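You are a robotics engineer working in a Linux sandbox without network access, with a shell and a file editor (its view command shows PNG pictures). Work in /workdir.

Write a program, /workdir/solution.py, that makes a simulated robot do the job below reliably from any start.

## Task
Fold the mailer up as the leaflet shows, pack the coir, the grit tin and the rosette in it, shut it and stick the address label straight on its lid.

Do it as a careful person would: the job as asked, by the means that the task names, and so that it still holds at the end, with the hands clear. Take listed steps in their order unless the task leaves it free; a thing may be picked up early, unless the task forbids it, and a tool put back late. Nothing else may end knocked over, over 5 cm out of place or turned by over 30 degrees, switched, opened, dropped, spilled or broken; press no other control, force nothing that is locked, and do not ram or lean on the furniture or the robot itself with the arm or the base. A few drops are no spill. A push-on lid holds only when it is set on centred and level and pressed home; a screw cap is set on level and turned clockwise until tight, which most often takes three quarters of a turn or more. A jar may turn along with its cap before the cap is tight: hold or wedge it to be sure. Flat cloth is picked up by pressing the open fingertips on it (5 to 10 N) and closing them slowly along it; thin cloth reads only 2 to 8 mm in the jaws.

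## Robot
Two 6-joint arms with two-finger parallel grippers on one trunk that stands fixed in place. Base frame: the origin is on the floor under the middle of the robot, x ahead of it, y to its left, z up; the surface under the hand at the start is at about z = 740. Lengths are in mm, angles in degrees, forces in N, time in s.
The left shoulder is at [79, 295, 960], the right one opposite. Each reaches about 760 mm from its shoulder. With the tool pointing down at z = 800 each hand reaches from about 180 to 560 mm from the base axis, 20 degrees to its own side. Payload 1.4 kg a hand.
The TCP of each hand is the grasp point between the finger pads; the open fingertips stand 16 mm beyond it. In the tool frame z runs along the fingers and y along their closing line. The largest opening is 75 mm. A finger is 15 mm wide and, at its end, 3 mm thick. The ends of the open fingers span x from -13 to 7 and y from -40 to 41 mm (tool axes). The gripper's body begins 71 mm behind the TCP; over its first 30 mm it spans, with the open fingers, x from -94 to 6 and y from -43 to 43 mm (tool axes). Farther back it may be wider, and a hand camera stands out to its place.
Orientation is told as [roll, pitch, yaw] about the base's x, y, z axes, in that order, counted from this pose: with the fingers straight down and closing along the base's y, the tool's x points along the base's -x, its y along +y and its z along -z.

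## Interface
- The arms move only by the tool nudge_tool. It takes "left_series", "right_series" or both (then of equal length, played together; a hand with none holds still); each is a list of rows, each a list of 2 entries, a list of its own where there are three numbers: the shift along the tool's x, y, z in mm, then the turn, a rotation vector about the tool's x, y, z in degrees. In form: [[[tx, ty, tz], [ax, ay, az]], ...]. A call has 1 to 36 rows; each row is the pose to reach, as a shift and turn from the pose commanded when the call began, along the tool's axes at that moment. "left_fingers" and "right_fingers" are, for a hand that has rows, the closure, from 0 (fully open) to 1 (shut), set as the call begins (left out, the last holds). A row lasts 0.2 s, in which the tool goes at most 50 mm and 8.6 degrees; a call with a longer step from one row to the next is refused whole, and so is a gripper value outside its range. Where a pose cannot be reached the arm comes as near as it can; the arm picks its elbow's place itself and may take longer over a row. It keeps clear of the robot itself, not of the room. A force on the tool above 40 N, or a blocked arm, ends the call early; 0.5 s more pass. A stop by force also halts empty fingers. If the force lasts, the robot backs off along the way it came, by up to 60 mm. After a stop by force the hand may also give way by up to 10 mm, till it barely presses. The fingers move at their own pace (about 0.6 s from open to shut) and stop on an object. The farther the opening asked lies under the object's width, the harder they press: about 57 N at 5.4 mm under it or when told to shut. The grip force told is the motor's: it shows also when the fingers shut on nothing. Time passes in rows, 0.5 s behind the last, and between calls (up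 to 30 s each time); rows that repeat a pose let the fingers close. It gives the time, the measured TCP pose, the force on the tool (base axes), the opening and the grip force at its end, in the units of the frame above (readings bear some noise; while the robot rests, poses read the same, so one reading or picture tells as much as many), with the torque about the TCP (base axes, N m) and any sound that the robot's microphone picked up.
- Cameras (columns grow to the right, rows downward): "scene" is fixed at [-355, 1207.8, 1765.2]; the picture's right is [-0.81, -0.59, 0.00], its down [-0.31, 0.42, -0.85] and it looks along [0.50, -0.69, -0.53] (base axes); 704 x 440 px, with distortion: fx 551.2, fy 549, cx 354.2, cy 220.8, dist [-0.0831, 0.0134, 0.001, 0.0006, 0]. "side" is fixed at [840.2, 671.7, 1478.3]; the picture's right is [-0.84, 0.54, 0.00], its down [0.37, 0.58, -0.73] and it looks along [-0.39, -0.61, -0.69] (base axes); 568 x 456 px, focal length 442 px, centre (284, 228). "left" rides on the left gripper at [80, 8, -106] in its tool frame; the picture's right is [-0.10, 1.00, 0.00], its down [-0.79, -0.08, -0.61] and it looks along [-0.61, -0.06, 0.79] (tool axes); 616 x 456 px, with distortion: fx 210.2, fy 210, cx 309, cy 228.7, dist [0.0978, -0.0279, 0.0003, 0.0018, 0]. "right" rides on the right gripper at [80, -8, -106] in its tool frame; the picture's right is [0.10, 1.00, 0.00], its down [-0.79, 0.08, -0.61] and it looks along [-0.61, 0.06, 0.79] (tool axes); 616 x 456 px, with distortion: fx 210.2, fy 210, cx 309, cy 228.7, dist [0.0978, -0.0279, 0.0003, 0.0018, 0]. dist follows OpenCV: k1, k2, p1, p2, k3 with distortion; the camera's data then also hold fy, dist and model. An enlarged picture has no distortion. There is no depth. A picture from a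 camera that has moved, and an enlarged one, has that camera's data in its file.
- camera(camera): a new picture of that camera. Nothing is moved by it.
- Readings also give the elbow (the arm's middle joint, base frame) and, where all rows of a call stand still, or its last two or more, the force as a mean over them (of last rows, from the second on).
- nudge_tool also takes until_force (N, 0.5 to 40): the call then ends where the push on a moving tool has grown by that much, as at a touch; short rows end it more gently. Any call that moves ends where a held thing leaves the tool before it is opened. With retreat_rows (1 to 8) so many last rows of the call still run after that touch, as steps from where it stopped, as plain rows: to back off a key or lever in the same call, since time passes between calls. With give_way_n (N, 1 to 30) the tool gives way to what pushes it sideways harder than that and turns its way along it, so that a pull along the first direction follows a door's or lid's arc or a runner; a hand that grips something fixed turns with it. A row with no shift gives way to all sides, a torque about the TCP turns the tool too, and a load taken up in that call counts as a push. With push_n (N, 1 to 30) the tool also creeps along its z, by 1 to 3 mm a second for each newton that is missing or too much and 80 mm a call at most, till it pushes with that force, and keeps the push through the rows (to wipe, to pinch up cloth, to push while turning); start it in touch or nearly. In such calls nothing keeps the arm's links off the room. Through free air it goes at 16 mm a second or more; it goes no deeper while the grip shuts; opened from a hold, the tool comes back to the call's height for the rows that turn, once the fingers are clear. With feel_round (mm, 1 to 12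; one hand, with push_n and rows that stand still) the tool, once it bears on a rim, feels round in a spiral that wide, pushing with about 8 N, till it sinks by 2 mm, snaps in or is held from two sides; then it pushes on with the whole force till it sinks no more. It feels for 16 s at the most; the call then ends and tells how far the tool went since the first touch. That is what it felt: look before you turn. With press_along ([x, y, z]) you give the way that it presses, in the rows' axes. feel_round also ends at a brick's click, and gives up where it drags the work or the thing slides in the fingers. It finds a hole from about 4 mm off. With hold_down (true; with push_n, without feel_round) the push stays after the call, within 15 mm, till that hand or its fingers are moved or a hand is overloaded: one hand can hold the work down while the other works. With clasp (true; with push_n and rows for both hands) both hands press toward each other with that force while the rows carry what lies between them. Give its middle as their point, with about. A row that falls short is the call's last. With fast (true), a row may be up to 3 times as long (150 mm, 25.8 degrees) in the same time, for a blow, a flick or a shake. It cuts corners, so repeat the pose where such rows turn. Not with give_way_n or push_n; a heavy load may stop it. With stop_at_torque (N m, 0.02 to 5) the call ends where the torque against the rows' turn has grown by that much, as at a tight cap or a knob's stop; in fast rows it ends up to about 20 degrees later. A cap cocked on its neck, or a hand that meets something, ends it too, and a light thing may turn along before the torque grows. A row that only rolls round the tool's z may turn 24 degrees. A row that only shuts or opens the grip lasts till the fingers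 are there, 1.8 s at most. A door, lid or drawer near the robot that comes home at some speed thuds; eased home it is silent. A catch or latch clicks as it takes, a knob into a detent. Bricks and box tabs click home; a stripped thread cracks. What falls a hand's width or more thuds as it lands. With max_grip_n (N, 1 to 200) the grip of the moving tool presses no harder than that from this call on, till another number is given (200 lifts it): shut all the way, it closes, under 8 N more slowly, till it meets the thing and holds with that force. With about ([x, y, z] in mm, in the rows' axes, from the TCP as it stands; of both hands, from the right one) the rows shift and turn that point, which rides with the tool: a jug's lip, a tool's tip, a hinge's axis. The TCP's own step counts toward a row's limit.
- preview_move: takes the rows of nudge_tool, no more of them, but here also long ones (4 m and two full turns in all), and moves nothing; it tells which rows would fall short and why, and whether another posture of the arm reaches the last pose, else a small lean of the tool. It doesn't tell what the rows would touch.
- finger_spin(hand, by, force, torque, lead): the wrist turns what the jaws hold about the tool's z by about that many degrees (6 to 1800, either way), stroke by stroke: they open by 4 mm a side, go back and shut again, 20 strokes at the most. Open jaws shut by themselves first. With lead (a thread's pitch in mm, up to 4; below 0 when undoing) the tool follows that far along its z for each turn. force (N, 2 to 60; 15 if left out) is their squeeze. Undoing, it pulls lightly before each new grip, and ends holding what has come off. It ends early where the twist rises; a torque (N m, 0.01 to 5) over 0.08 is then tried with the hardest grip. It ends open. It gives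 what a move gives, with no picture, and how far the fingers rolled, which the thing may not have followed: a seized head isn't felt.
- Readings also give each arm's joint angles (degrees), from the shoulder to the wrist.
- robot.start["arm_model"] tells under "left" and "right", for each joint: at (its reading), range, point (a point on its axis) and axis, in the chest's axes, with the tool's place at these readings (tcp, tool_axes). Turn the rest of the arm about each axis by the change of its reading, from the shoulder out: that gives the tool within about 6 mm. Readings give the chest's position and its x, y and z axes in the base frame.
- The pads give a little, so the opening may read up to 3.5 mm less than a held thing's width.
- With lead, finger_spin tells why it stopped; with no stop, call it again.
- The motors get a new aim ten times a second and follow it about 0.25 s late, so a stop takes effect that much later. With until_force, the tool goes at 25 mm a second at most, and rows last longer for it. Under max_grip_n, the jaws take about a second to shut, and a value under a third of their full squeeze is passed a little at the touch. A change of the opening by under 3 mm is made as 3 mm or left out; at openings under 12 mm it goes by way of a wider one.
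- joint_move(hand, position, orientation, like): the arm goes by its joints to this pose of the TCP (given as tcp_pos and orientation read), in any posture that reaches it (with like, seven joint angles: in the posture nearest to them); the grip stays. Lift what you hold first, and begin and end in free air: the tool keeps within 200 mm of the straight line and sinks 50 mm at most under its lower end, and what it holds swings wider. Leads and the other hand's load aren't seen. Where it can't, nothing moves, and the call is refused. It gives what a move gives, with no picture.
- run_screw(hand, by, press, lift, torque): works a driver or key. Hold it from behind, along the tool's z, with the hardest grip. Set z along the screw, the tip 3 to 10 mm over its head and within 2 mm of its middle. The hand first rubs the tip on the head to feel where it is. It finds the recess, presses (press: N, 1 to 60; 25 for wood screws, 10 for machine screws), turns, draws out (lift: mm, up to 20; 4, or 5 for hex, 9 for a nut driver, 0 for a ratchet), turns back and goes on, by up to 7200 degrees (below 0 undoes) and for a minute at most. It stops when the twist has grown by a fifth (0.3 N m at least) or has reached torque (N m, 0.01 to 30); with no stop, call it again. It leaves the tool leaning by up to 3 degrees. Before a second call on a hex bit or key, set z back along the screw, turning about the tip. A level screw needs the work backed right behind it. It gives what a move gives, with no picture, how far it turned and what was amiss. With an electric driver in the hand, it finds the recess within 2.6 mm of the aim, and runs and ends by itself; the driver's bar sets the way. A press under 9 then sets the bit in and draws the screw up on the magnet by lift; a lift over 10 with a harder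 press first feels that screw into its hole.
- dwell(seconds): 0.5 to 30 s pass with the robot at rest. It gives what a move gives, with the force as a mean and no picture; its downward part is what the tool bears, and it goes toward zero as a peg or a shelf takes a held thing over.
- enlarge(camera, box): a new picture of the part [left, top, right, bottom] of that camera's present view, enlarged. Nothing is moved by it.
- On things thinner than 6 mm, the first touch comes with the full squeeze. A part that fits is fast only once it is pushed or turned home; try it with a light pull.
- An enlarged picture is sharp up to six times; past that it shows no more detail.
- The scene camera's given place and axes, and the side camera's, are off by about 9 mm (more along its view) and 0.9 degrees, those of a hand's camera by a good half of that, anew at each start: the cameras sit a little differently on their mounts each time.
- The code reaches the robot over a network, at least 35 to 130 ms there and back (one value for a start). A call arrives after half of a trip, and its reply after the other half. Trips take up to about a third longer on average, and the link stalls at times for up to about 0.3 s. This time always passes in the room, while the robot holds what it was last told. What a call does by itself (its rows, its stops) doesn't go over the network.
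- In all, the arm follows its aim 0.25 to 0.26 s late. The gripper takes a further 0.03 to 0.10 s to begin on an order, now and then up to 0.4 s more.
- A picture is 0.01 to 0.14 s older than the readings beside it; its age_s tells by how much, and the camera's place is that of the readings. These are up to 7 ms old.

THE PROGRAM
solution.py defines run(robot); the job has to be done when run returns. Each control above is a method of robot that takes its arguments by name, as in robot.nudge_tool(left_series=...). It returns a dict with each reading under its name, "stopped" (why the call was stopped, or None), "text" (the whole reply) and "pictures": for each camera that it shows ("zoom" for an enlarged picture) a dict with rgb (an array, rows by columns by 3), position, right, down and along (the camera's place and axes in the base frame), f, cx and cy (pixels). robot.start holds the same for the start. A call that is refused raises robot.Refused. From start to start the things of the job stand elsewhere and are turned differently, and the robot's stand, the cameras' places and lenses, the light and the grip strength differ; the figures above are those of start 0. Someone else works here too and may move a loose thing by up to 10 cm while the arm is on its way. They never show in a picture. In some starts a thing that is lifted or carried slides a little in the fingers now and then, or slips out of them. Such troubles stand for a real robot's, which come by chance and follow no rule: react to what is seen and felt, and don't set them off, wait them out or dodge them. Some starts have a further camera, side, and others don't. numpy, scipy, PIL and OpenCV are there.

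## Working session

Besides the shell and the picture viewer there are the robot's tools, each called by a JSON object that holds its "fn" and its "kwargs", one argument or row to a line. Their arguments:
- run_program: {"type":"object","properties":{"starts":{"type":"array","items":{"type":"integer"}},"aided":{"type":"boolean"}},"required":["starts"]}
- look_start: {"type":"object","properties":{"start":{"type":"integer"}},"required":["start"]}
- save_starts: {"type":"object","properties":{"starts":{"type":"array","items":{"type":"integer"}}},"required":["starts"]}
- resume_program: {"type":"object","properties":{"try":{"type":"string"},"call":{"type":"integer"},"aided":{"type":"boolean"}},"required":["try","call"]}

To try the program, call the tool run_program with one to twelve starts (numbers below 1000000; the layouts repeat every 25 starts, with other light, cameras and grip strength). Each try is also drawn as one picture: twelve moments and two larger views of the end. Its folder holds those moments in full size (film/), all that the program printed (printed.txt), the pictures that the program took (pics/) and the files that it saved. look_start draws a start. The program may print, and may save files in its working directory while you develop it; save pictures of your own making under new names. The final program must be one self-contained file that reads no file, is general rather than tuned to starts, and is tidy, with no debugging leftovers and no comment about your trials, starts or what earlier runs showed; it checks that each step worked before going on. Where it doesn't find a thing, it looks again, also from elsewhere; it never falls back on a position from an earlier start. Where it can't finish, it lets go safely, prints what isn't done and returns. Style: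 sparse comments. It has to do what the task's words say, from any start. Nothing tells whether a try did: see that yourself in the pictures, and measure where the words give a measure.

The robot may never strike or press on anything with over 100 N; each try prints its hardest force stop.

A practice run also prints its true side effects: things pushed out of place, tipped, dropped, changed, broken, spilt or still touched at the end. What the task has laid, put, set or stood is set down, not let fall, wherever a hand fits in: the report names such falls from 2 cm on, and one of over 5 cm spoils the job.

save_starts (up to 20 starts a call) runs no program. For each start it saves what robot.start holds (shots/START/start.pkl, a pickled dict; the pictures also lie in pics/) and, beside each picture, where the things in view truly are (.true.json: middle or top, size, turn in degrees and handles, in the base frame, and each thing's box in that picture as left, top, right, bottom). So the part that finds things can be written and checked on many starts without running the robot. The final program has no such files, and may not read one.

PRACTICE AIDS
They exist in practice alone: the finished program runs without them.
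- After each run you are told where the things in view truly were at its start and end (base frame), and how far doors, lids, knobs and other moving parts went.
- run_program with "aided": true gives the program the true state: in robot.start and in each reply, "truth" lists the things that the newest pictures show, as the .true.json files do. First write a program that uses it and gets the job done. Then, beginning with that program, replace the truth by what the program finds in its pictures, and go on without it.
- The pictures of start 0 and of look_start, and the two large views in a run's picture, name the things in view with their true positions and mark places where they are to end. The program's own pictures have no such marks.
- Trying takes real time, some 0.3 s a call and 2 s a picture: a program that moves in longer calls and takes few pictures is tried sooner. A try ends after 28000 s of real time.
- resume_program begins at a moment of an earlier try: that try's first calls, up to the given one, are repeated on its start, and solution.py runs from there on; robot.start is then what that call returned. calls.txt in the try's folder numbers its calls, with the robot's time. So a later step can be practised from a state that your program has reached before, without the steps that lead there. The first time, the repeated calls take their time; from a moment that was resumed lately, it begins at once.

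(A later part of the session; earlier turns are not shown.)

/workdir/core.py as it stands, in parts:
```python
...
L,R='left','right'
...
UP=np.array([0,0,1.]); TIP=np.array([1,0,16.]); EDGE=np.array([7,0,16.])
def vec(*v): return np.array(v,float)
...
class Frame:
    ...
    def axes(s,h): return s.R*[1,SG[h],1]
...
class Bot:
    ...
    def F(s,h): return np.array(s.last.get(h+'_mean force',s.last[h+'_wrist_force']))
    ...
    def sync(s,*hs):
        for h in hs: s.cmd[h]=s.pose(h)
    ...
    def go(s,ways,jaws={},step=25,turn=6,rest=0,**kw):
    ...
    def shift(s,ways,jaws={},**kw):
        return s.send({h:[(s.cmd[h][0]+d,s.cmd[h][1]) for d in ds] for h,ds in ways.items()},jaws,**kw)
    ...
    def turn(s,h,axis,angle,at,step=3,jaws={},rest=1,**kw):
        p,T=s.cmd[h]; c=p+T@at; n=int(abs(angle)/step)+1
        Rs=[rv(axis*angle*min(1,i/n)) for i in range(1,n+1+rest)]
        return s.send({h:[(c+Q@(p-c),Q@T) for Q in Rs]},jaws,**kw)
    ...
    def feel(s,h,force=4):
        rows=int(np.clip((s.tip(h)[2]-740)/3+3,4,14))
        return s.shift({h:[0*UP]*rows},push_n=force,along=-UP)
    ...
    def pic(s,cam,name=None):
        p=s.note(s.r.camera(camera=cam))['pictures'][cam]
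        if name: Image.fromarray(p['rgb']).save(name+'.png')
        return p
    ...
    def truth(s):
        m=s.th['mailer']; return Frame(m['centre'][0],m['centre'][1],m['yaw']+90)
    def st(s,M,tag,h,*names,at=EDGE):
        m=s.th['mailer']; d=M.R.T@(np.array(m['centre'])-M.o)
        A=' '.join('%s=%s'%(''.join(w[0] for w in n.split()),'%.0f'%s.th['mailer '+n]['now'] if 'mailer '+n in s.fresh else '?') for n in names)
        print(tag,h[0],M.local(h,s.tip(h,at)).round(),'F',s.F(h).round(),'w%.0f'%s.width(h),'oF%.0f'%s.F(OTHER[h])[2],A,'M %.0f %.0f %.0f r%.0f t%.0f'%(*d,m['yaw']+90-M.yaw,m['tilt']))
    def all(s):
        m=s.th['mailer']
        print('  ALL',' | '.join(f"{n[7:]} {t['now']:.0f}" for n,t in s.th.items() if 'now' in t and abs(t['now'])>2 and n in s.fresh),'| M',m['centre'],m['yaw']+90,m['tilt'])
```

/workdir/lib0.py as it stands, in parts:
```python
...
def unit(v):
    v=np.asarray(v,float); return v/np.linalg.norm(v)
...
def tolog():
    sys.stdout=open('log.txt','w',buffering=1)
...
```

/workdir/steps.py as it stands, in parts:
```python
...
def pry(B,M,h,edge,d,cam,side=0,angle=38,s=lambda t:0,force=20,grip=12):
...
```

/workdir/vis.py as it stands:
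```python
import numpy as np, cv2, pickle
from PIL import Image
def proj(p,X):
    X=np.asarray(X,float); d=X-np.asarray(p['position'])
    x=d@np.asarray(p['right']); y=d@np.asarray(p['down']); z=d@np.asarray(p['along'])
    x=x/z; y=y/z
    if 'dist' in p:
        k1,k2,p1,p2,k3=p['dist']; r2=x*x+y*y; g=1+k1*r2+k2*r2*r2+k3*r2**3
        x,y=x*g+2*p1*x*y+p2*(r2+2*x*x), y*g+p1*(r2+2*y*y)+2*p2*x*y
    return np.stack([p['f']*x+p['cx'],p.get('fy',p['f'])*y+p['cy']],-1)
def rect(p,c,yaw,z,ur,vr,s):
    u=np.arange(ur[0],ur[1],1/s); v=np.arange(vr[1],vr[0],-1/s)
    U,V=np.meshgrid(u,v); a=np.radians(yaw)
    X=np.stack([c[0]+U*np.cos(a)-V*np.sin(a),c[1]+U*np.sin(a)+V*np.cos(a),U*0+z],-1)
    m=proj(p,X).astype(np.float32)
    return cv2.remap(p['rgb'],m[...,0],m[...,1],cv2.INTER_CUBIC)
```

```bash
cd /workdir; cat steps.py; cat solution.py; cat lib0.py
```

```text
from core import *
def drag(B,M,T,pts=(10,135,0)):
    at=lambda F,h,z: (F(h,vec(*pts)+UP*z)[0]+(F.R@R0-R0)@TIP,R0)
    B.go({h:[at(M,h,70),at(M,h,14)] for h in SG},{h:0 for h in SG},rest=1)
    B.shift({h:[0*UP]*7 for h in SG},push_n=5)
    goal={h:B.pose(h)[0]+at(T,h,0)[0]-at(M,h,0)[0] for h in SG}
    for i in range(4):
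        d={h:(goal[h]-B.pose(h)[0])*[1,1,0] for h in SG}; far=max(np.linalg.norm(v) for v in d.values())
        if far<4: break
        n=int(far/12)+1
        B.shift({h:[d[h]*min(1,i/n) for i in range(1,n+2)] for h in SG},push_n=5); B.st(T,'drag',L,at=TIP); B.st(T,'drag',R,at=TIP)
    B.shift({h:[UP*z for z in (15,40,70,70)] for h in SG}); B.sync(L,R); B.st(T,'up',L,at=TIP)
def hinge(a,b,th,r,rw=0,e=0):
    "a point of the lid assembly and its axes, with the back wall at th degrees"
    rh=vec(cd(th),0,sd(th)); n=vec(-sd(th),0,cd(th)); w=vec(0,cd(e),0)+n*sd(e)
    return vec(a,b,1.5)+r*rh+rw*w,rh,n,w
def lift_wing(B,M):
    s=lambda t: B.st(M,t,L,'left lid wing','lid','back wall')
    W=lambda b,z: M(L,(205,b,z),lean(-15,12),at=EDGE,pad=(0,15,0)); H=lambda z: M(R,(200,60,z),lean(-15,10))
    B.go({L:[W(166,100),W(166,12)],R:[H(100),H(16)]},{L:30,R:0},rest=1)
    B.hold(R,24); B.feel(L,5); s('down')
    B.shift({L:[M.R@(0,-min(40,7*i),0) for i in range(1,8)]},push_n=5,along=-UP); s('pre')
    B.cmd[L]=W(126,-3+B.give(L,-7*UP)[2])
    B.go({L:[W(*w) for w in [(126,6),(123,18),(118,29),(115,35)]]},step=6); s('up')
    B.go({L:[W(150,44),W(178,48)]},step=12,rest=1); s('off'); B.sync(L)
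def wing_pose(M,wall,lid,e,inc=0,rw=38,d=(0,0,0),r=59):
    p,rh,n,w=hinge(64+69*cd(wall),93,lid,r,rw,e)
    return M(L,p+UP*69*sd(wall)+d,w*cd(inc)+rh*sd(inc),-rh,EDGE)
def pinch_wing(B,M,e=35):
    s=lambda t: B.st(M,t,L,'left lid wing','lid','back wall')
    G=lambda *a,**k: wing_pose(M,*a,**k)
    B.go({L:[G(0,0,e,d=(0,34,30)),G(0,0,e,d=(0,32,3))]},{L:46},rest=1); B.settle({L:G(0,0,e,d=(0,32,0))}); s('set')
    B.go({L:G(0,0,e)},step=8,rest=1); s('in')
    B.go({L:G(0,0,e)},{L:0},rest=4); s('shut')
    B.unhold(R,60); s('free')
    H=lambda z: M(R,(-35,35,z),lean(-20,10),(0,1,0))
    B.go({R:[H(80),H(14)]},rest=1); B.hold(R,24); s('held')
def carry(B,M,ahead=65):
    s=lambda t: B.st(M,t,L,'left lid wing','lid','back wall')
    G=lambda th,e,inc=0,**k: wing_pose(M,th,th,e,inc,**k)
    B.go({L:[G(*v) for v in [(12,33),(25,30),(45,26,3),(70,20,10),(90,15,22),(106,8,32)]]},step=10,rest=1); s(106)
    B.go({L:[G(*v) for v in [(80,12,28),(52,16,20)]]},step=15,rest=1); s('rest')
    B.unhold(R,60); s('free')
    M=Frame(*(M.o+M.R@(ahead,0,0))[:2],M.yaw)
    H=lambda z: M(R,(0,213,z))
    B.go({L:G(52,16,20),R:[H(90)]},{R:40},step=15); s('moved')
    B.go({R:H(14)},rest=1); B.hold(R,24); s('held')
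    for w in [[(70,14,24),(90,12,28),(115,0,38)],[(135,-5,45)],[(145,-10,48)],[(152,-14,48)]]:
        B.go({L:[G(*v) for v in w]},step=10,rest=1); s(w[-1])
    B.zoom('scene',M.o+(40,0,60),130,'s1')
    for i in range(2):
        B.go({L:[G(135,-5,45),G(115,0,40),G(135,-5,45),G(152,-14,48)]},step=15,rest=1); s('again')
    B.go({L:[G(*v) for v in [(135,-5,45),(115,0,40),(95,8,35),(76,14,30)]]},step=15,rest=1); s('back')
    p,T=B.cmd[L]; B.go({L:(p,T)},{L:45},rest=3); B.go({L:(p-T[:,2]*45,T)},step=15); s('off')
    B.unhold(R,60); s('free')
    B.zoom('scene',M.o+(40,0,60),130,'s2')
def side_hold(M,h,z): return M(h,(0,213,z))
def base_hold(M,h,z): return M(h,(36,52,z),lean(-7,28),(0,1,0))
def front_pose(M,a,z,w,b=30,ta=-12,tb=15): return M(L,(a,b,z),lean(ta,tb),(0,1,0),EDGE,pad=(-w/2,0,0))
def catch_edge(B,h,d,load=24):
    "slide along the table against an edge; gives how far the finger went"
    B.feel(h,5); p0=B.pose(h)[0]; c0=B.cmd[h][0]; more=16+load
    for i in range(3):
        n=int(more/7)+1
        B.shift({h:[d*more*min(1,i/n) for i in range(1,n+2)]},push_n=5,along=-UP)
        went=(B.pose(h)[0]-p0)@d; more=load-((B.cmd[h][0]-c0)@d-went)
        if more<4: break
    return went
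def arc(B,h,d,r,angles,fade=lambda t:0,**kw):
    p,T=B.cmd[h]; up=B.give(h,UP*7)[2]
    return [(p+d*(r*(1-cd(t))-fade(t))+UP*(r*sd(t)+up),T) for t in angles]
def front_wall(B,M):
    s=lambda t: B.st(M,t,L,'front wall','back wall')
    W=lambda a,z,b=30,tb=15: front_pose(M,a,z,30,b,tb=tb)
    B.go({L:[W(-144,120),W(-144,12)],R:[base_hold(M,R,120),base_hold(M,R,14)]},{L:30,R:0},rest=1)
    B.hold(R,24); d=M.R[:,0]; print(catch_edge(B,L,d)); s('pre')
    A=arc(B,L,d,69,[0,10,20,30,40,50],lambda t:t*.2)
    B.go({L:A[:3]},step=4); s('up')
    B.go({L:A[3:]},step=6); s('up')
    B.sync(L)
    B.go({L:[W(*w) for w in [(-75,46,45,18)]]},step=6); s('up')
    B.go({L:[W(*w) for w in [(-55,44,75,22)]]},step=6,rest=1); s('up')
    W=lambda th,r: front_pose(M,-64-r*cd(th),r*sd(th)+3,75,88,-10,24)
    B.go({L:[W(110,46)]},{L:75},step=6,rest=1); s(110)
    for v in [(130,46),(150,44),(165,42)]:
        B.go({L:[W(*v)]},step=8,rest=1); s(v)
    B.zoom('scene',M.o+(0,0,40),130,'s1')
    B.go({L:[W(130,50),W(90,55),W(70,70),W(80,130)]},step=15,rest=1); s('off')
    B.unhold(R,60); s('free')
    B.zoom('scene',M.o+(0,0,40),130,'s2')

def pry(B,M,h,edge,d,cam,side=0,angle=38,s=lambda t:0,force=20,grip=12):
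    "one fingertip pins the card at a crease, the other squeezes the flap's edge, and the hand rolls the flap up"
    d=vec(*d); along=vec(*cam); up=unit(UP-d*.12+along*side)
    W=lambda z: M(h,vec(*edge,z)-d*6,up,cam,TIP,pad=-d*37.5)
    B.go({h:[W(70),W(14)]},{h:75},rest=1)
    d=M.axes(h)@d; ax=np.cross(UP,d); k=np.sign(B.cmd[h][1][:,1]@d); outer,inner=TIP-(0,38*k,0),TIP+(0,39*k,0)
    B.feel(h,force); s('down')
    for i in range(8):
        share=.5-np.array(B.last[h+'_moment'])@ax/(.075*B.F(h)[2]); print(' share %.2f'%share)
        if share>.55: break
        B.turn(h,ax,np.clip(5*(.7-share),1,2.5),outer,push_n=force,along=-UP,rest=2)
    B.shift({h:[0*UP]*7},{h:0},push_n=force,along=-UP,max_grip_n=grip); s('shut')
    for a in (8,8,angle-16):
        B.turn(h,ax,a,inner,push_n=force,along=-UP); s('roll')
    B.shift({h:[0*UP]*3},{h:75},max_grip_n=200); s('open')
    B.sync(h); B.shift({h:[(UP-d*.7)*z for z in (8,20,35,50)]}); s('off')
import sys; sys.path.insert(0,'/workdir')
from steps import *
def run(robot):
    tolog(); B=Bot(robot); B.pic('scene'); M=B.truth(); B.all()
    p,T=B.cmd[L]; B.go({L:(p+M.R@(-80,20,60),T)})
    pry(B,M,L,(-133.5,40),(1,0,0),(0,1,0),s=lambda t: B.st(M,t,L,'front wall','back wall',at=TIP))
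import numpy as np, json, pickle, os, sys
from PIL import Image
from scipy.spatial.transform import Rotation as Rot
R0=np.diag([-1.,1,-1])
def ori2R(o): return Rot.from_euler('xyz',o,degrees=True).as_matrix()@R0
def R2ori(R): return Rot.from_matrix(R@R0).as_euler('xyz',degrees=True)
def rv(v): return Rot.from_rotvec(np.radians(v)).as_matrix()
def logR(R): return np.degrees(Rot.from_matrix(R).as_rotvec())
np.set_printoptions(precision=1,suppress=True,linewidth=150)
from vis import proj
SG={'left':1,'right':-1}
LIM=np.array([[-148,173],[-88,118],[2,175],[-88,88],[2,178],[-118,118.]])
def unit(v):
    v=np.asarray(v,float); return v/np.linalg.norm(v)
def fk(h,q):
    s=SG[h]
    P=np.array([[60,300*s,919],[80,300*s,960],[80,300*s,1224],[325,300*s,1284],[325,300*s,1210],[325,300*s,1174.7],[281,300*s,1043.7]],float)
    A=np.array([[0,0,-s],[0,1,0],[0,1,0],[0,1,0],[s,0,0],[0,0,s]],float); T=R0.copy()
    dq=np.array(q,float)-[0,0,90,90,90,0]
    for i in range(6):
        R=rv(A[i]*dq[i]); P[i+1:]=P[i]+(P[i+1:]-P[i])@R.T; A[i+1:]=A[i+1:]@R.T; T=R@T
    return P,A,T
def ik(h,p,R):
    s=SG[h]; W=np.asarray(p,float)+R@[-44,0,-166.3]-[60,300*s,960]
    az=np.arctan2(W[1],W[0]); Rz=rv([0,0,np.degrees(az)]); W=Rz.T@W; T=Rz.T@R
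    z=T[:,2]; pitch=np.arctan2(-z[0],-z[2]); side=np.arcsin(np.clip(z[1],-1,1))
    X=W[0]-20+74*np.sin(pitch); Z=W[2]+74*np.cos(pitch)
    L1,L2=264,np.hypot(245,60); D=np.hypot(X,Z)
    c=(D*D-L1*L1-L2*L2)/(2*L1*L2); e=np.arccos(np.clip(c,-1,1))
    q2=np.arctan2(X,Z)-np.arctan2(L2*np.sin(e),L1+L2*np.cos(e)); q3=e+np.arctan2(60,245)
    M=(rv([0,np.degrees(pitch),0])@rv([np.degrees(side),0,0])).T@T@R0
    q=np.degrees([-s*az,q2,q3,np.pi+pitch-q2-q3,np.pi/2+s*side,s*np.arctan2(M[1,0],M[0,0])])
    m=min((q-LIM[:,0]).min(),(LIM[:,1]-q).min(),(L1+L2-D)*.5)
    return q,m
def toolR(z,x):
    z=unit(z); x=unit(x-z*np.dot(x,z)); return np.stack([x,np.cross(z,x),z],1)
class Bot:
    def __init__(s,robot):
        s.r=robot; s.last=robot.start; s.cmd={}; s.th={}; s.note(robot.start)
        for h in SG: s.sync(h)
    def note(s,r):
        if 'left_tcp_pos' in r: s.last=r
        for t in r.get('truth',[]): s.th[t['name']]=t
        return r
    def pose(s,h): return np.array(s.last[h+'_tcp_pos']),ori2R(s.last[h+'_orientation'])
    def F(s,h): return np.array(s.last.get(h+'_mean force',s.last[h+'_wrist_force']))
    def sync(s,h): s.cmd[h]=s.pose(h)
    def go(s,step=25,turn=6,hold=0,grip={},**kw):
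        ways={h:kw.pop(h) for h in SG if h in kw}
        ways={h:[s.cmd[h]]+[(np.array(p,float),R) for p,R in (w if isinstance(w,list) else [w])] for h,w in ways.items()}
        rows={h:[] for h in ways}
        for k in range(1,max(len(w) for w in ways.values())):
            seg={h:(w[min(k-1,len(w)-1)],w[min(k,len(w)-1)]) for h,w in ways.items()}
            n=max(int(np.ceil(max(np.linalg.norm(b[0]-a[0])/step,np.linalg.norm(logR(a[1].T@b[1]))/turn,1e-3))) for a,b in seg.values())
            for h,(a,b) in seg.items():
                d=logR(a[1].T@b[1])
                rows[h]+=[(a[0]+(b[0]-a[0])*i/n,a[1]@rv(d*i/n)) for i in range(1,n+1)]
        for h in rows: rows[h]+=[rows[h][-1]]*hold
        N=len(next(iter(rows.values())))
        for i in range(0,N,36):
            a=dict(kw)
            for h in rows:
                p0,Rc=s.cmd[h]
                a[h+'_series']=[[(Rc.T@(p-p0)).round(3).tolist(),logR(Rc.T@R).round(3).tolist()] for p,R in rows[h][i:i+36]]
                if h in grip: a[h+'_fingers']=float(grip[h])
            r=s.note(s.r.nudge_tool(**a))
            for h in rows: s.cmd[h]=rows[h][i:i+36][-1]
            for h in rows:
                if h+' hand out of reach' in r['text']: print('  SHORT',extra(r)); s.sync(h)
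            if r['stopped']:
                print('  STOP',r['stopped'])
                for h in rows: s.sync(h)
                break
        return r
    def show(s,tag,*hs):
        for h in hs or SG:
            p,R=s.pose(h)
            print(f"{tag} t={s.last['time_s']} {h} p={p} err={p-s.cmd[h][0]} rot={logR(R@s.cmd[h][1].T)} F={s.F(h)} w={s.last[h+'_grip_width']}")
    def angles(s,*keys):
        print('   ',' | '.join(f"{n[7:]} {t['now']:.0f}" for n,t in s.th.items() if 'now' in t and (any(k in n for k in keys) if keys else abs(t['now'])>1.5)),'| M',s.th['mailer']['centre'],s.th['mailer']['yaw'],s.th['mailer']['tilt'])
    def zoom(s,cam,X,w,name):
        c=proj(s.r.start['pictures'][cam] if cam in s.r.start.get('pictures',{}) else s.pic(cam),X)
        H,W=(440,704) if cam=='scene' else (456,568)
        h=w*H/W; x=np.clip(c[0],w,W-w); y=np.clip(c[1],h,H-h)
        r=s.note(s.r.enlarge(camera=cam,box=[int(x-w),int(y-h),int(x+w),int(y+h)]))
        p=r['pictures']['zoom']; Image.fromarray(p['rgb']).save(name+'.png'); return p
    def pic(s,cam,name=None):
        p=s.note(s.r.camera(camera=cam))['pictures'][cam]
        if name: Image.fromarray(p['rgb']).save(name+'.png')
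        return p
TIP=np.array([1,0,16.])
class Frame:
    def __init__(s,B):
        m=B.th['mailer']; s.o=np.array([m['centre'][0],m['centre'][1],740.]); s.R=rv([0,0,m['yaw']+90])
    def __call__(s,tip,z=(0,0,-1),x=(-1,0,0),at=TIP):
        R=s.R@toolR(z,np.array(x,float)); return s.o+s.R@np.array(tip,float)-R@at,R
    def tip(s,B,h,at=TIP):
        p,R=B.pose(h); return s.R.T@(p+R@at-s.o)
def sd(a): return np.sin(np.radians(a))
def cd(a): return np.cos(np.radians(a))
def tolog():
    sys.stdout=open('log.txt','w',buffering=1)
def extra(r):
    return [l for l in r['text'].split('\n') if not l.startswith(('left_','right_','chest','time_s','left joints','right joints'))]
CAM={'left':dict(position=[80,8,-106],right=unit([-.1,1,0]),down=unit([-.79,-.08,-.61]),along=unit([-.61,-.06,.79]),f=210.2,cx=309,cy=228.7,dist=[.0978,-.0279,.0003,.0018,0]),
     'right':dict(position=[80,-8,-106],right=unit([.1,1,0]),down=unit([-.79,.08,-.61]),along=unit([-.61,.06,.79]),f=210.2,cx=309,cy=228.7,dist=[.0978,-.0279,.0003,.0018,0])}
def hzoom(B,h,at,w,name):
    c=proj(CAM[h],at); hh=w*456/616
    r=B.note(B.r.enlarge(camera=h,box=[int(c[0]-w),int(c[1]-hh),int(c[0]+w),int(c[1]+hh)]))
    p=r['pictures']['zoom']; Image.fromarray(p['rgb']).save(name+'.png'); return p
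def touch(B,h,force=6,depth=25,d=(0,0,-1)):
    p,R=B.cmd[h]; o=sys.stdout; sys.stdout=open(os.devnull,'w')
    r=B.go(**{h:(p+np.array(d)*depth,R)},step=3,until_force=force); sys.stdout=o
    if not r['stopped']: print('  no touch')
    return r
def shift(B,h,d,**k):
    p,R=B.cmd[h]; return B.go(**{h:(p+np.array(d),R)},**k)
def press(B,h,force=18):
    touch(B,h,8)
    for i in range(4):
        f=B.F(h)[2]
        if f>force-2: break
        shift(B,h,(0,0,-min(4,(force-f)/3)),hold=1)
def lean(ta=0,tb=0):
    "tool z for a hand leaning ta deg away from the robot and tb deg to the left"
    return -unit([np.tan(np.radians(ta)),np.tan(np.radians(tb)),1])
def ang(B,*names): return [B.th['mailer '+n]['now'] if 'mailer '+n in B.th else None for n in names]
def mpose(B,M):
    m=B.th['mailer']; return np.r_[M.R.T@(np.array(m['centre'])-M.o),m['yaw']+90-np.degrees(np.arctan2(M.R[1,0],M.R[0,0])),m['tilt']]
def pin(B,h,force=20,d=(0,0,-1),rows=8):
    R=B.cmd[h][1]
    r=B.note(B.r.nudge_tool(**{h+'_series':[[[0,0,0],[0,0,0]]]*rows},push_n=force,press_along=(R.T@unit(d)).round(4).tolist(),hold_down=True))
    B.sync(h); return r
def rel(B,h,ds,along=None,**kw):
    "rows as base-frame shifts from the present command"
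    p,R=B.cmd[h]
    if along is not None: kw['press_along']=(R.T@unit(along)).round(4).tolist()
    r=B.note(B.r.nudge_tool(**{h+'_series':[[(R.T@np.array(d,float)).round(3).tolist(),[0,0,0]] for d in ds]},**kw))
    B.cmd[h]=(p+ds[-1],R)
    if r['stopped']: print('  STOP',r['stopped']); B.sync(h)
    return r
KP=np.array([280,400,400,25,15,10.])
def give(B,h,F,at=TIP):
    "command shift that makes the point at of the tool push with F"
    q=np.array(B.last[h+'_joint angles'])[[0,1,3,4,5,6]]; P,A,T=fk(h,q)
    J=np.cross(A,(P[6]+T@at-P[:6])/1000).T
    return 1000*J@((J.T@np.array(F,float))/KP)
def hold(B,h,force=15,d=(0,0,-1),side=(0,0,0)):
    rel(B,h,[(0,0,0)]*7,d,push_n=4)
    g=give(B,h,unit(d)*(force-4)+side); n=int(np.linalg.norm(g)/8)+1
    rel(B,h,[g*min(1,i/n) for i in range(1,n+2)]); B.held=getattr(B,'held',{}); B.held[h]=g
def unhold(B,h,up=40):
    g=getattr(B,'held',{}).get(h,np.zeros(3)); rel(B,h,[-g/2,-g]+[-g+(0,0,up*i/3) for i in (1,2,3,3)]); B.sync(h)
def settle(B,h,pose,n=2,**k):
    for i in range(n):
        p,R=B.pose(h); e=pose[0]-p
        if np.linalg.norm(e)<1: break
        rel(B,h,[e,e],**k)
    B.cmd[h]=(np.array(pose[0]),B.cmd[h][1])
```

```bash
cd /workdir; cat model.py; cat lg; cat cat.py; cat vis.py
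```

```text
from core import *
from scipy.spatial import ConvexHull
# flat outlines (a,b) for the left half; name: parent, hinge point, hinge axis, polygon
def sym(P): return P+[(a,-b) for a,b in P[::-1]]
PARTS={
 'base':(None,None,None,sym([(-64,103),(64,103)])),
 'front':('base',(-64,0),(0,1,0),sym([(-133.5,100),(-64,100)])),
 'back':('base',(64,0),(0,-1,0),sym([(64,100),(133,100)])),
 'lid':('back',(133,0),(0,-1,0),sym([(133,93),(258,93)])),
 'tuck':('lid',(258,0),(0,-1,0),sym([(258,87),(300,87),(312,83),(318,75),(320,64)]))}
for s,k in ((1,'L'),(-1,'R')):
    m=lambda P:[(a,s*b) for a,b in P]
    PARTS.update({
    'fe'+k:('front',(0,s*100),(s,0,0),m([(-67,100),(-67,157),(-71,161),(-116,161),(-128.5,136),(-131,100)])),
    'be'+k:('back',(0,s*100),(s,0,0),m([(67,100),(67,157),(71,161),(116,161),(128.5,136),(131,100)])),
    'wing'+k:('lid',(0,s*93),(s,0,0),m([(136,93),(136,100),(143,118),(160,137),(188,154),(230,154),(251,93)])),
    'outer'+k:('base',(0,s*103),(s,0,0),m([(-67,103),(67,103),(67,172),(-67,172)])),
    'top'+k:('outer'+k,(0,s*172),(s,0,0),m([(-63,172),(63,172),(63,179),(-63,179)])),
    'inner'+k:('top'+k,(0,s*179),(s,0,0),m([(-62,179),(62,179),(58.5,247),(-58.5,247)]))})
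def place(name,A):
    par,p,ax,_=PARTS[name]
    if par is None: return np.eye(3),vec(0,0,1.5)
    Rp,tp=place(par,A); Rk=rv(vec(*ax)*A.get(name,A.get(name[:-1],0))); p=vec(*p,0)
    return Rp@Rk,tp+Rp@(p-Rk@p)
_g={}
def grid(name):
    if name not in _g:
        P=np.array(PARTS[name][3],np.float32); lo,hi=P.min(0),P.max(0)
        G=[(a,b) for a in np.arange(lo[0],hi[0],4) for b in np.arange(lo[1],hi[1],4) if cv2.pointPolygonTest(P,(float(a),float(b)),False)>0]
        for u,v in zip(P,np.roll(P,1,0)): G+=list(np.linspace(u,v,int(np.linalg.norm(u-v)/2)+2))
        _g[name]=np.c_[np.array(G),np.zeros(len(G))]
    return _g[name]
def cloud(name,A): Rk,t=place(name,A); return grid(name)@Rk.T+t
def box(x,y,z): return np.array([(a,b,c) for a in x for b in y for c in z],float)
def pieces(w):
    y=w/2; out={}
    for s,k in ((1,'+'),(-1,'-')):
        a=[(7,0,16),(7,2.5,16),(-5,0,16),(-5,2.5,16),(7,0,-10),(7,7.5,-10),(-26,0,-10),(-26,7.5,-10)]
        b=[(7,0,-10),(7,7.5,-10),(-26,0,-10),(-26,7.5,-10),(7,0,-52),(7,24,-52),(-52,16,-33),(-52,0,-33),(-72,0,-52),(-72,24,-52)]
        out['tip'+k]=(np.array(a,float)+(0,y,0))*(1,s,1); out['fin'+k]=(np.array(b,float)+(0,y,0))*(1,s,1)
        out['root'+k]=(box((-98,7),(0,24),(-62,-52))+(0,y,0))*(1,s,1)
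    out['body']=box((-97,5),(-42,42),(-87,-62)); out['cam']=box((70,100),(-23,23),(-125,-95)); out['stalk']=box((-14,85),(-8,8),(-150,-120))
    out['neck']=box((-74,-14),(-30,30),(-200,-87)); out['motor']=box((-110,-14),(-30,30),(-200,-140))
    return out
_h={}
def clear(pose,w,A,M,names=None,lim=12):
    if w not in _h: _h[w]={k:ConvexHull(P).equations for k,P in pieces(w).items()}
    p,T=pose; res=[]
    for n in names or PARTS:
        X=(cloud(n,A)@M.R.T+M.o-p)@T
        d={k:(X@E[:,:3].T+E[:,3]).max(1).min()-1.5 for k,E in _h[w].items()}
        res+=[(v,n,k) for k,v in d.items() if v<lim]
    return sorted(res)
def report(tag,h,pose,w,A,M,lim=12):
    q,m=ik(h,*pose); X=np.concatenate(list(pieces(w).values()))@pose[1].T+pose[0]; Y=(X-M.o)@M.axes(h)
    low=X[X[:,2]<850]; l75=Y[Y[:,2]<80]
    seen=set(); c=[]
    for v,n,k in clear(pose,w,A,M,lim=lim):
        if (n,k[:3]) not in seen: seen.add((n,k[:3])); c.append('%s/%s %.0f'%(n,k,v))
    print(tag,'m%.0f'%m,q.round().astype(int),'z%.0f x%.0f b%.0f'%(Y[:,2].min(),low[:,0].min() if len(low) else 999,l75[:,1].max() if len(l75) else 0),' '.join(c))
_s={}
def skin(w):
    if w not in _s:
        out={}
        for k,P in pieces(w).items():
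            H=ConvexHull(P); G=[]
            for a,b,c in P[H.simplices]:
                n=int(max(np.linalg.norm(b-a),np.linalg.norm(c-a))/9)+1
                G+=[a+(b-a)*i/n+(c-a)*j/n for i in range(n+1) for j in range(n+1-i)]
            out[k]=np.unique(np.round(G),axis=0)
        _s[w]=(np.concatenate(list(out.values())),np.concatenate([[k]*len(v) for k,v in out.items()]))
    return _s[w]
def gap(pa,wa,pb,wb):
    from scipy.spatial import cKDTree
    (A,na),(Bq,nb)=skin(wa),skin(wb)
    d,j=cKDTree(Bq@pb[1].T+pb[0]).query(A@pa[1].T+pa[0]); i=d.argmin()
    return round(d[i]),str(na[i]),str(nb[j[i]])
def balls(h,pose):
    v=[28,-48,-26,54,-4,52,42,-89,44]
    q,m=ik(h,*pose); P,A,T=fk(h,q); x4=A[4]*SG[h]; z4=unit(P[3]-P[4]); p=pose[0]; S=[]
    def cap(a,b,rad,n): S.extend(np.r_[a+(b-a)*t,rad] for t in np.linspace(0,1,n))
    cap(P[2],P[3],v[0],10); cap(P[3],P[3]+x4*v[1]-z4*v[2],v[3],3); cap(P[4]+x4*v[4],P[4]+x4*v[5],v[6],4); cap(p+T@(-44,0,-166),p+T@(-44,0,v[7]),v[8],4)
    return np.array(S)
def arms(pl,pr):
    A,Bq=balls(L,pl),balls(R,pr)
    return round((np.linalg.norm(A[:,None,:3]-Bq[:,:3],axis=-1)-A[:,3:]-Bq[:,3]).min())
#!/bin/bash
d=$(ls -d /workdir/runs/* | tail -1); [ -n "$1" ] && d=$(ls -d /workdir/runs/$1_*)
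cat $d/log.txt | cut -c1-260; grep -A12 Traceback $d/printed.txt | tail -8; tail -1 $d/calls.txt
import sys,glob
from PIL import Image
d=sorted(glob.glob('/workdir/runs/*'))[-1] if not sys.argv[1].isdigit() else glob.glob('/workdir/runs/%s_*'%sys.argv[1])[0]
names=[a for a in sys.argv[1:] if not a.isdigit()]
fs=[f for n in names for f in sorted(glob.glob(d+'/'+n+'.png'))]
ims=[Image.open(f) for f in fs]; n=len(ims); c=1 if n==1 else 2 if n<=4 else 3 if n<=9 else 4
w=min(704,1600//c); h=int(w*max(i.size[1]/i.size[0] for i in ims))
W=Image.new('RGB',(w*c,h*((n+c-1)//c)))
for j,i in enumerate(ims): W.paste(i.resize((w,int(w*i.size[1]/i.size[0])),Image.LANCZOS),((j%c)*w,(j//c)*h))
W.save('/workdir/v/a.png'); print(d,[f.split('/')[-1] for f in fs])
import numpy as np, cv2, pickle
from PIL import Image
def proj(p,X):
    X=np.asarray(X,float); d=X-np.asarray(p['position'])
    x=d@np.asarray(p['right']); y=d@np.asarray(p['down']); z=d@np.asarray(p['along'])
    x=x/z; y=y/z
    if 'dist' in p:
        k1,k2,p1,p2,k3=p['dist']; r2=x*x+y*y; g=1+k1*r2+k2*r2*r2+k3*r2**3
        x,y=x*g+2*p1*x*y+p2*(r2+2*x*x), y*g+p1*(r2+2*y*y)+2*p2*x*y
    return np.stack([p['f']*x+p['cx'],p.get('fy',p['f'])*y+p['cy']],-1)
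def rect(p,c,yaw,z,ur,vr,s):
    u=np.arange(ur[0],ur[1],1/s); v=np.arange(vr[1],vr[0],-1/s)
    U,V=np.meshgrid(u,v); a=np.radians(yaw)
    X=np.stack([c[0]+U*np.cos(a)-V*np.sin(a),c[1]+U*np.sin(a)+V*np.cos(a),U*0+z],-1)
    m=proj(p,X).astype(np.float32)
    return cv2.remap(p['rgb'],m[...,0],m[...,1],cv2.INTER_CUBIC)
```

View /workdir/start0/pics/000_scene.png

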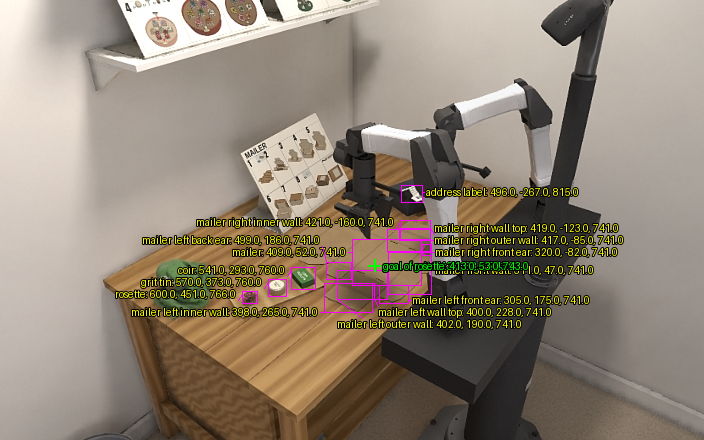

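View /workdir/v/blank_top.png

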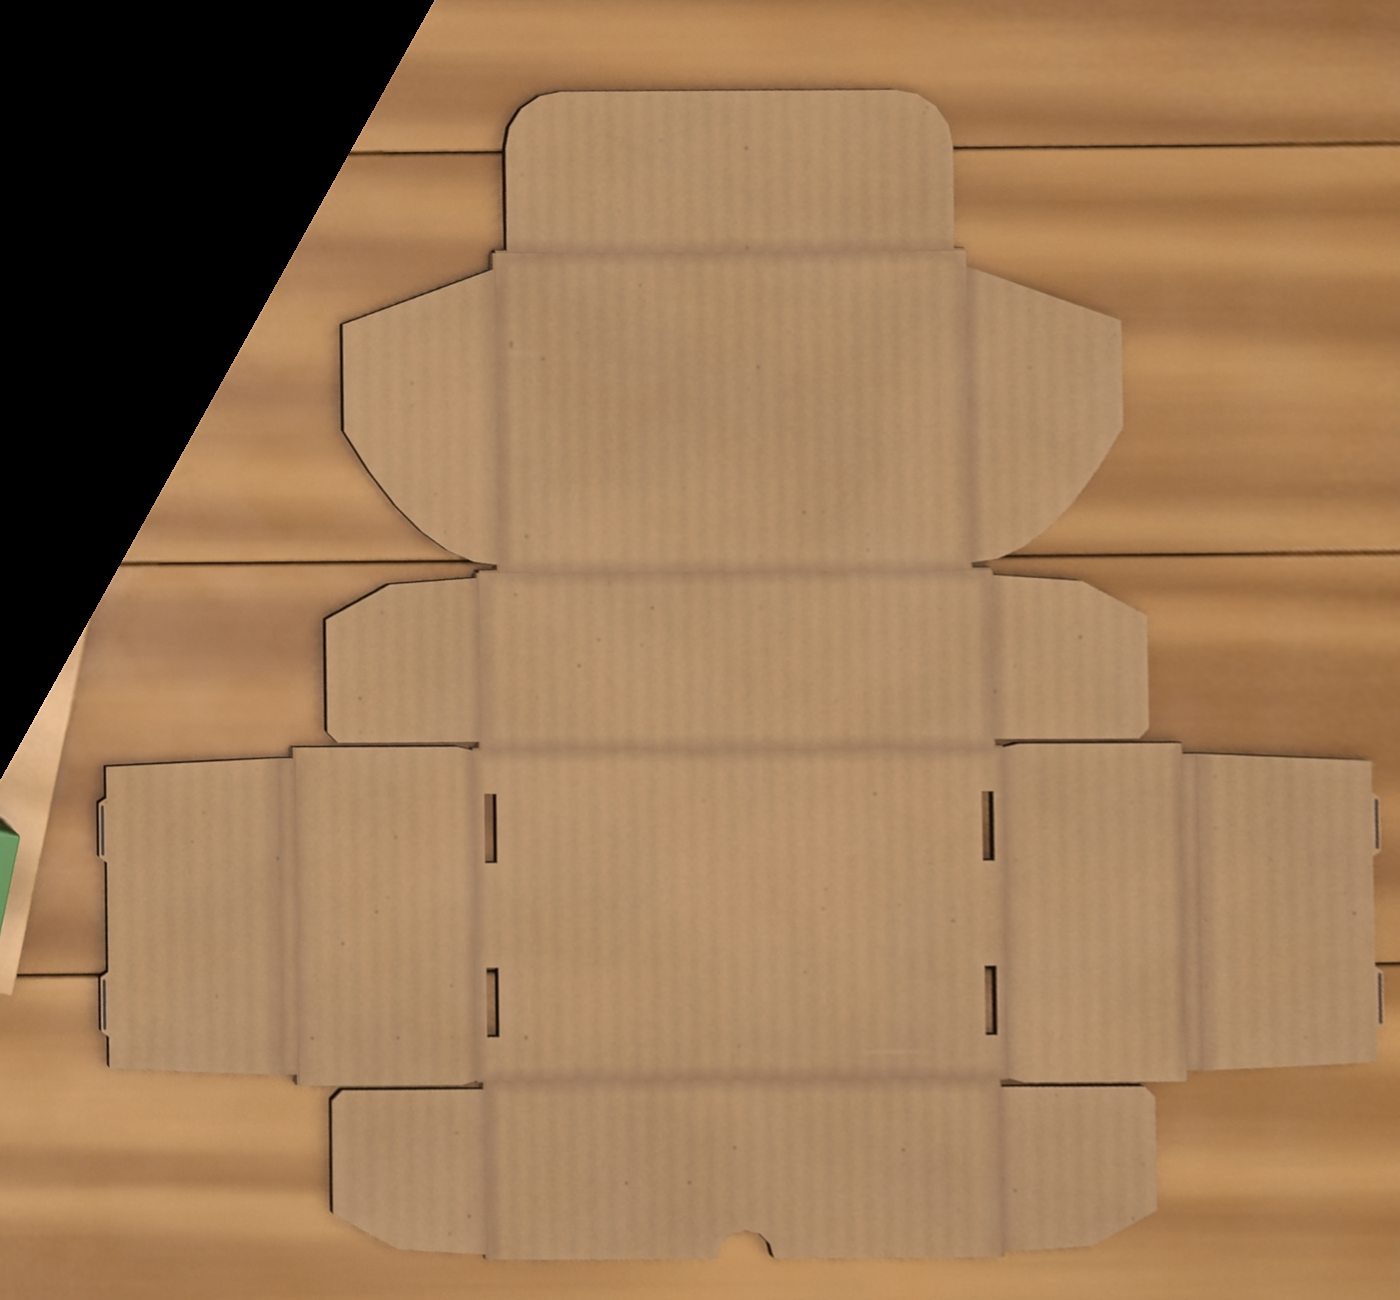

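```bash
cd /workdir; python3 cat.py 004 'z_leaf*'; ./lg 055; cat runs/042_start15/calls.txt | tail -50 | cut -c1-150
```

```text
/workdir/runs/004_start7 ['z_leaf.png', 'z_leaf1.png', 'z_leaf2.png', 'z_leaf3.png', 'z_leaf4.png']
  ALL left lid wing 2 | M [390.0, 7.0, 741.0] 2.0 0
down l [-106.   40.    4.] F [ 0. -0. 16.] w74 oF-2 fw=0 bw=? M 0 0 1 r0 t0
 share -0.17
 share 0.11
 share 0.09
 share 1.05
shut l [-100.   40.    1.] F [-2. -4. 20.] w60 oF-1 fw=0 bw=? M -1 0 2 r0 t0
roll l [-100.   41.    6.] F [-6. -3. 26.] w60 oF-2 fw=8 bw=? M -1 0 1 r0 t0
roll l [-100.   40.   12.] F [-3. -1. 22.] w60 oF-1 fw=15 bw=? M -1 0 1 r0 t0
roll l [-99.  40.  17.] F [ 2. -0. 10.] w24 oF-2 fw=0 bw=? M -15 5 1 r1 t0
open l [-115.   40.   35.] F [-0. -2.  8.] w74 oF-1 fw=0 bw=? M -18 7 2 r1 t0
off l [-137.   41.   51.] F [ 6. -5. -3.] w75 oF-2 fw=0 bw=? M -19 7 1 r1 t0
54 123.3 s nudge_tool
1 5.4 s nudge_tool
2 7.5 s nudge_tool
3 9.3 s nudge_tool
4 10.7 s nudge_tool
5 12.2 s nudge_tool
6 15.8 s nudge_tool
7 18.2 s nudge_tool
8 19.9 s nudge_tool
9 22.3 s nudge_tool
10 24.4 s nudge_tool
11 27.2 s nudge_tool
12 29.4 s nudge_tool
13 33.1 s nudge_tool
14 34.1 s nudge_tool
15 35.2 s nudge_tool
16 37.0 s nudge_tool
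17 39.0 s nudge_tool
18 41.1 s nudge_tool
19 45.7 s nudge_tool
20 47.9 s nudge_tool
21 49.6 s nudge_tool
22 55.6 s nudge_tool
23 58.5 s nudge_tool
24 60.6 s nudge_tool
25 64.4 s nudge_tool
26 66.0 s nudge_tool
27 68.3 s nudge_tool
28 69.5 s nudge_tool
29 70.5 s nudge_tool
30 74.6 s nudge_tool
31 76.4 s nudge_tool
32 77.8 s nudge_tool
33 78.9 s nudge_tool
34 79.0 s enlarge
35 82.9 s nudge_tool
36 86.5 s nudge_tool
37 90.4 s nudge_tool
38 92.0 s nudge_tool
39 93.2 s nudge_tool
40 95.3 s nudge_tool
41 95.4 s enlarge
```

View /workdir/v/a.png

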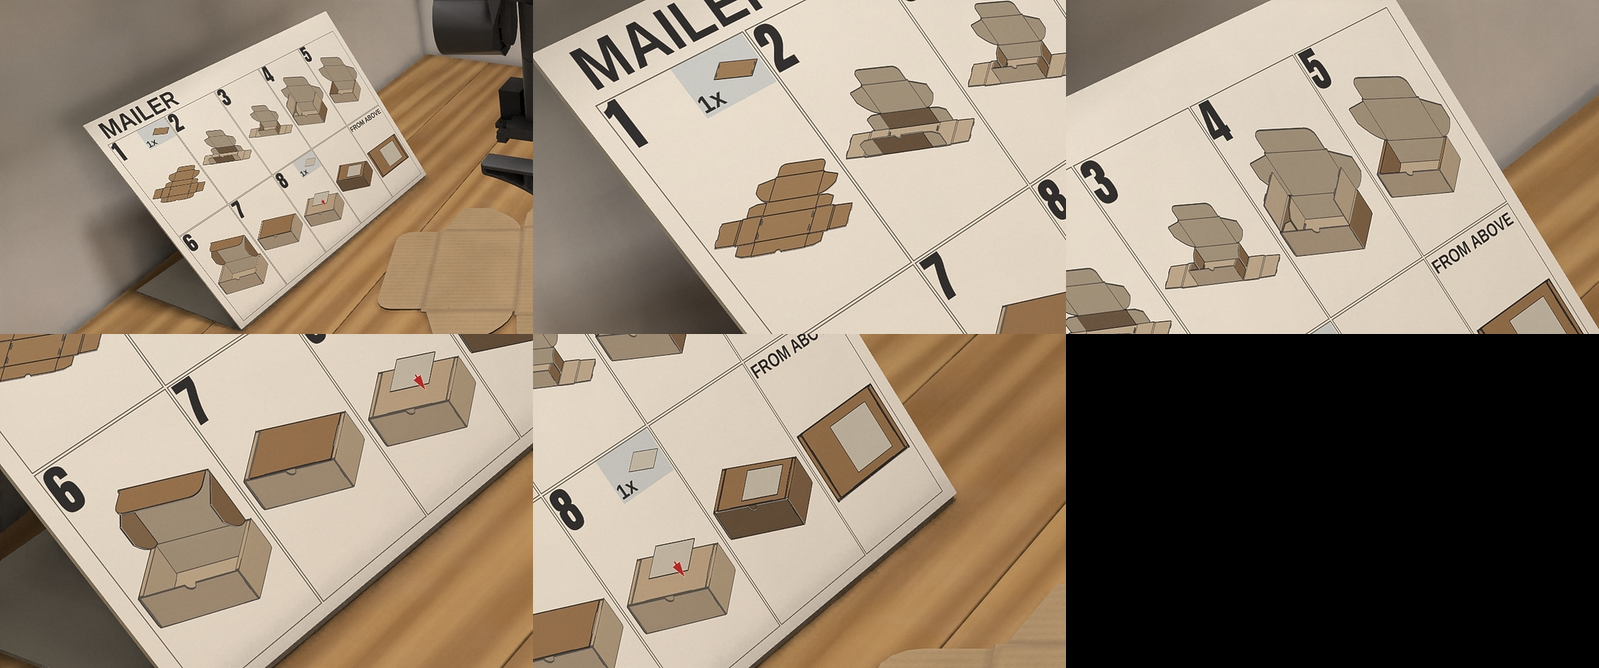

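```bash
cd /workdir; python3 - <<'E'
s=open('steps.py').read()
s=s[:s.index('def pry(')]
s+='''def pry(B,M,h,edge,d,cam,side=0,angle=38,s=lambda t:0,force=22,grip=12,w=75):
    "one fingertip pins the card at a crease, the other squeezes the flap's edge, and the hand rolls the flap up"
    d=vec(*d); up=unit(UP-d*.12+vec(*cam)*side)
    W=lambda z: M(h,vec(*edge,z)-d*8,up,cam,TIP,pad=-d*w/2)
    B.go({h:[W(70),W(12)]},{h:w},rest=1)
    d=M.axes(h)@d; ax=np.cross(UP,d); k=np.sign(B.cmd[h][1][:,1]@d); outer,inner=TIP-(0,w/2*k,0),TIP+(0,w/2*k,0)
    B.feel(h,4); s('down')
    B.shift({h:[d*min(24,5*i) for i in range(1,8)]},push_n=3,along=-UP); s('slid')
    for i in range(8):
        B.turn(h,ax,2.5 if i==0 else np.clip(4*(.75-share),.7,2.5),outer,push_n=force,along=-UP,rest=3)
        share=.5-np.array(B.last[h+'_moment'])@ax/(w/1000*B.F(h)[2]); print(' share %.2f'%share,B.F(h),B.last[h+'_moment'])
        if share>.55: break
    B.shift({h:[0*UP]*7},{h:0},push_n=force,along=-UP,max_grip_n=grip); s('shut')
    for a in (8,8,8,angle-24):
        B.turn(h,ax,a,inner,push_n=force,along=-UP); s('roll')
    B.shift({h:[0*UP]*3},{h:75},max_grip_n=200); s('open')
    B.sync(h); B.shift({h:[(UP-d*.7)*z for z in (8,20,35,50)]}); s('off')
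'''
open('steps.py','w').write(s)
E
cat > solution.py <<'E'
import sys; sys.path.insert(0,'/workdir')
from steps import *
def run(robot):
    tolog(); B=Bot(robot); B.pic('scene'); M=B.truth(); B.all()
    p,T=B.cmd[L]; B.go({L:(p+M.R@(-80,20,60),T)})
    pry(B,M,L,(-133.5,22),(1,0,0),(0,1,0),s=lambda t: B.st(M,t,L,'front wall','back wall',at=TIP))
E
```

```text
(no output)
```

{"fn": "resume_program", "kwargs": {
  "try": "042_start15",
  "call": 41,
  "aided": true
}}

```text
start 15: the program ran to its end; ended at 124 s after 14 calls; force stops 0; side effects: none; picture: runs/056_start15/film.png
truly, at the start (base frame, mm): mailer middle [368.0, 19.0, 741.0], turned -91.0 degrees; coir middle [482.0, 425.0, 760.0], turned -83.0 degrees; mailer inside top [372.0, 19.0, 743.0], turned -91.0 degrees; grit tin middle [398.0, 415.0, 760.0], turned -83.0 degrees; rosette middle [315.0, 407.0, 766.0], turned -83.0 degrees; address label middle [375.0, -320.0, 815.0], turned -100.0 degrees; mailer right front ear middle [269.0, -109.0, 741.0], turned to -0.0 degrees (shut 90.0, open 0.0); mailer front wall middle [269.0, 20.0, 741.0], turned to 0.0 degrees (shut 90.0, open 0.0); mailer right outer wall middle [366.0, -119.0, 741.0], turned to 0.0 degrees (shut 90.0, open 0.0); mailer right wall top middle [365.0, -157.0, 741.0], turned to 0.0 degrees (shut 90.0, open 0.0); mailer right inner wall middle [365.0, -194.0, 741.0], turned to 0.0 degrees (shut 90.0, open 0.0); mailer left front ear middle [272.0, 149.0, 741.0], turned to -0.0 degrees (shut 90.0, open 0.0); mailer right back ear middle [463.0, -111.0, 741.0], turned to 0.0 degrees (shut 90.0, open 0.0); mailer back wall middle [466.0, 18.0, 741.0], turned to -0.0 degrees (shut 90.0, open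 0.0); mailer left outer wall middle [369.0, 157.0, 741.0], turned to 0.0 degrees (shut 90.0, open 0.0); goods board middle [398.0, 415.0, 744.0], turned -83.0 degrees
truly, at the end (base frame, mm): mailer middle [382.0, 8.0, 741.0], turned -89.0 degrees; coir middle [482.0, 425.0, 760.0], turned -83.0 degrees; mailer inside top [386.0, 8.0, 743.0], turned -89.0 degrees; grit tin middle [398.0, 415.0, 760.0], turned -83.0 degrees; rosette middle [315.0, 407.0, 766.0], turned -83.0 degrees; address label middle [375.0, -320.0, 815.0], turned -100.0 degrees; mailer front wall middle [284.0, 6.0, 746.0], turned to 7.2 degrees (shut 90.0, open 0.0); mailer right inner wall middle [386.0, -205.0, 742.0], turned to 0.1 degrees (shut 90.0, open 0.0); mailer right wall top middle [385.0, -168.0, 742.0], turned to -0.2 degrees (shut 90.0, open 0.0); mailer right outer wall middle [385.0, -130.0, 742.0], turned to 0.1 degrees (shut 90.0, open 0.0); mailer right back ear middle [460.0, -120.0, 772.0], turned to -1.2 degrees (shut 90.0, open 0.0); mailer left front ear middle [283.0, 135.0, 746.0], turned to 1.2 degrees (shut 90.0, open 0.0); label feeder middle [412.0, -327.0, 777.0], turned -100.0 degrees; mailer right lid wing middle [494.0, -108.0, 866.0], turned to 0.3 degrees (shut 90.0, open 0.0); mailer right front ear middle [288.0, -123.0, 746.0], turned to 1.2 degrees (shut 90.0, open 0.0); mailer left outer wall middle [380.0, 146.0, 742.0], turned to 0.0 degrees (shut 90.0, open 0.0)
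truly, parts that move: mailer right front ear turns from 90 (shut) to 0 (open) degrees: -0 at the start, -0 to 1.3 on the way, 1.2 at the end; mailer front wall turns from 90 (shut) to 0 (open) degrees: 0 at the start, 0 to 25.4 on the way, 7.2 at the end; mailer right outer wall turns from 90 (shut) to 0 (open) degrees: 0 at the start, 0 to 0.2 on the way, 0.1 at the end; mailer right wall top turns from 90 (shut) to 0 (open) degrees: 0 at the start, -0.2 to 0 on the way, -0.2 at the end; mailer right inner wall turns from 90 (shut) to 0 (open) degrees: 0 at the start, 0 to 0.1 on the way, 0.1 at the end; mailer left front ear turns from 90 (shut) to 0 (open) degrees: -0 at the start, -0 to 1.3 on the way, 1.2 at the end; mailer right back ear turns from 90 (shut) to 0 (open) degrees: 0 at the start, -1.2 to 0 on the way, -1.2 at the end; mailer back wall turns from 90 (shut) to 0 (open) degrees: -0 at the start, -0 to -0 on the way, -0 at the end
```

```bash
cd /workdir; ./lg
```

```text
  ALL left lid wing 2 | M [390.0, 7.0, 741.0] 2.0 0
down l [-107.   20.    6.] F [-0.  1.  3.] w74 oF-2 fw=0 bw=? M 0 0 1 r0 t0
slid l [-94.  22.   4.] F [-7.  4.  5.] w75 oF-2 fw=0 bw=? M 0 0 1 r0 t0
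 share 0.00 [-4.4 -0.1 22.3] [-0.12, 0.83, 0.21]
 share 1.01 [-9.6 -3.8 24.4] [-0.04, -0.93, -0.09]
shut l [-91.  24.   1.] F [-7. -5. 22.] w70 oF-1 fw=0 bw=? M 1 1 2 r0 t0
roll l [-91.  24.   6.] F [-9. -2. 26.] w70 oF-2 fw=8 bw=? M 1 1 1 r0 t0
roll l [-91.  23.  12.] F [-6. -1. 23.] w70 oF-1 fw=17 bw=? M 1 1 1 r0 t0
roll l [-90.  22.  18.] F [-3. -2. 21.] w69 oF-2 fw=25 bw=? M 1 1 1 r0 t0
roll l [-84.  22.  22.] F [ 2. -1. 16.] w46 oF-1 fw=7 bw=? M 0 1 2 r0 t0
open l [-94.  22.  31.] F [ 4. -4. 20.] w74 oF-1 fw=7 bw=? M -2 1 2 r0 t0
off l [-116.   24.   48.] F [ 6. -5. -2.] w74 oF-0 fw=7 bw=? M -8 1 1 r-1 t0
55 124.3 s nudge_tool
```

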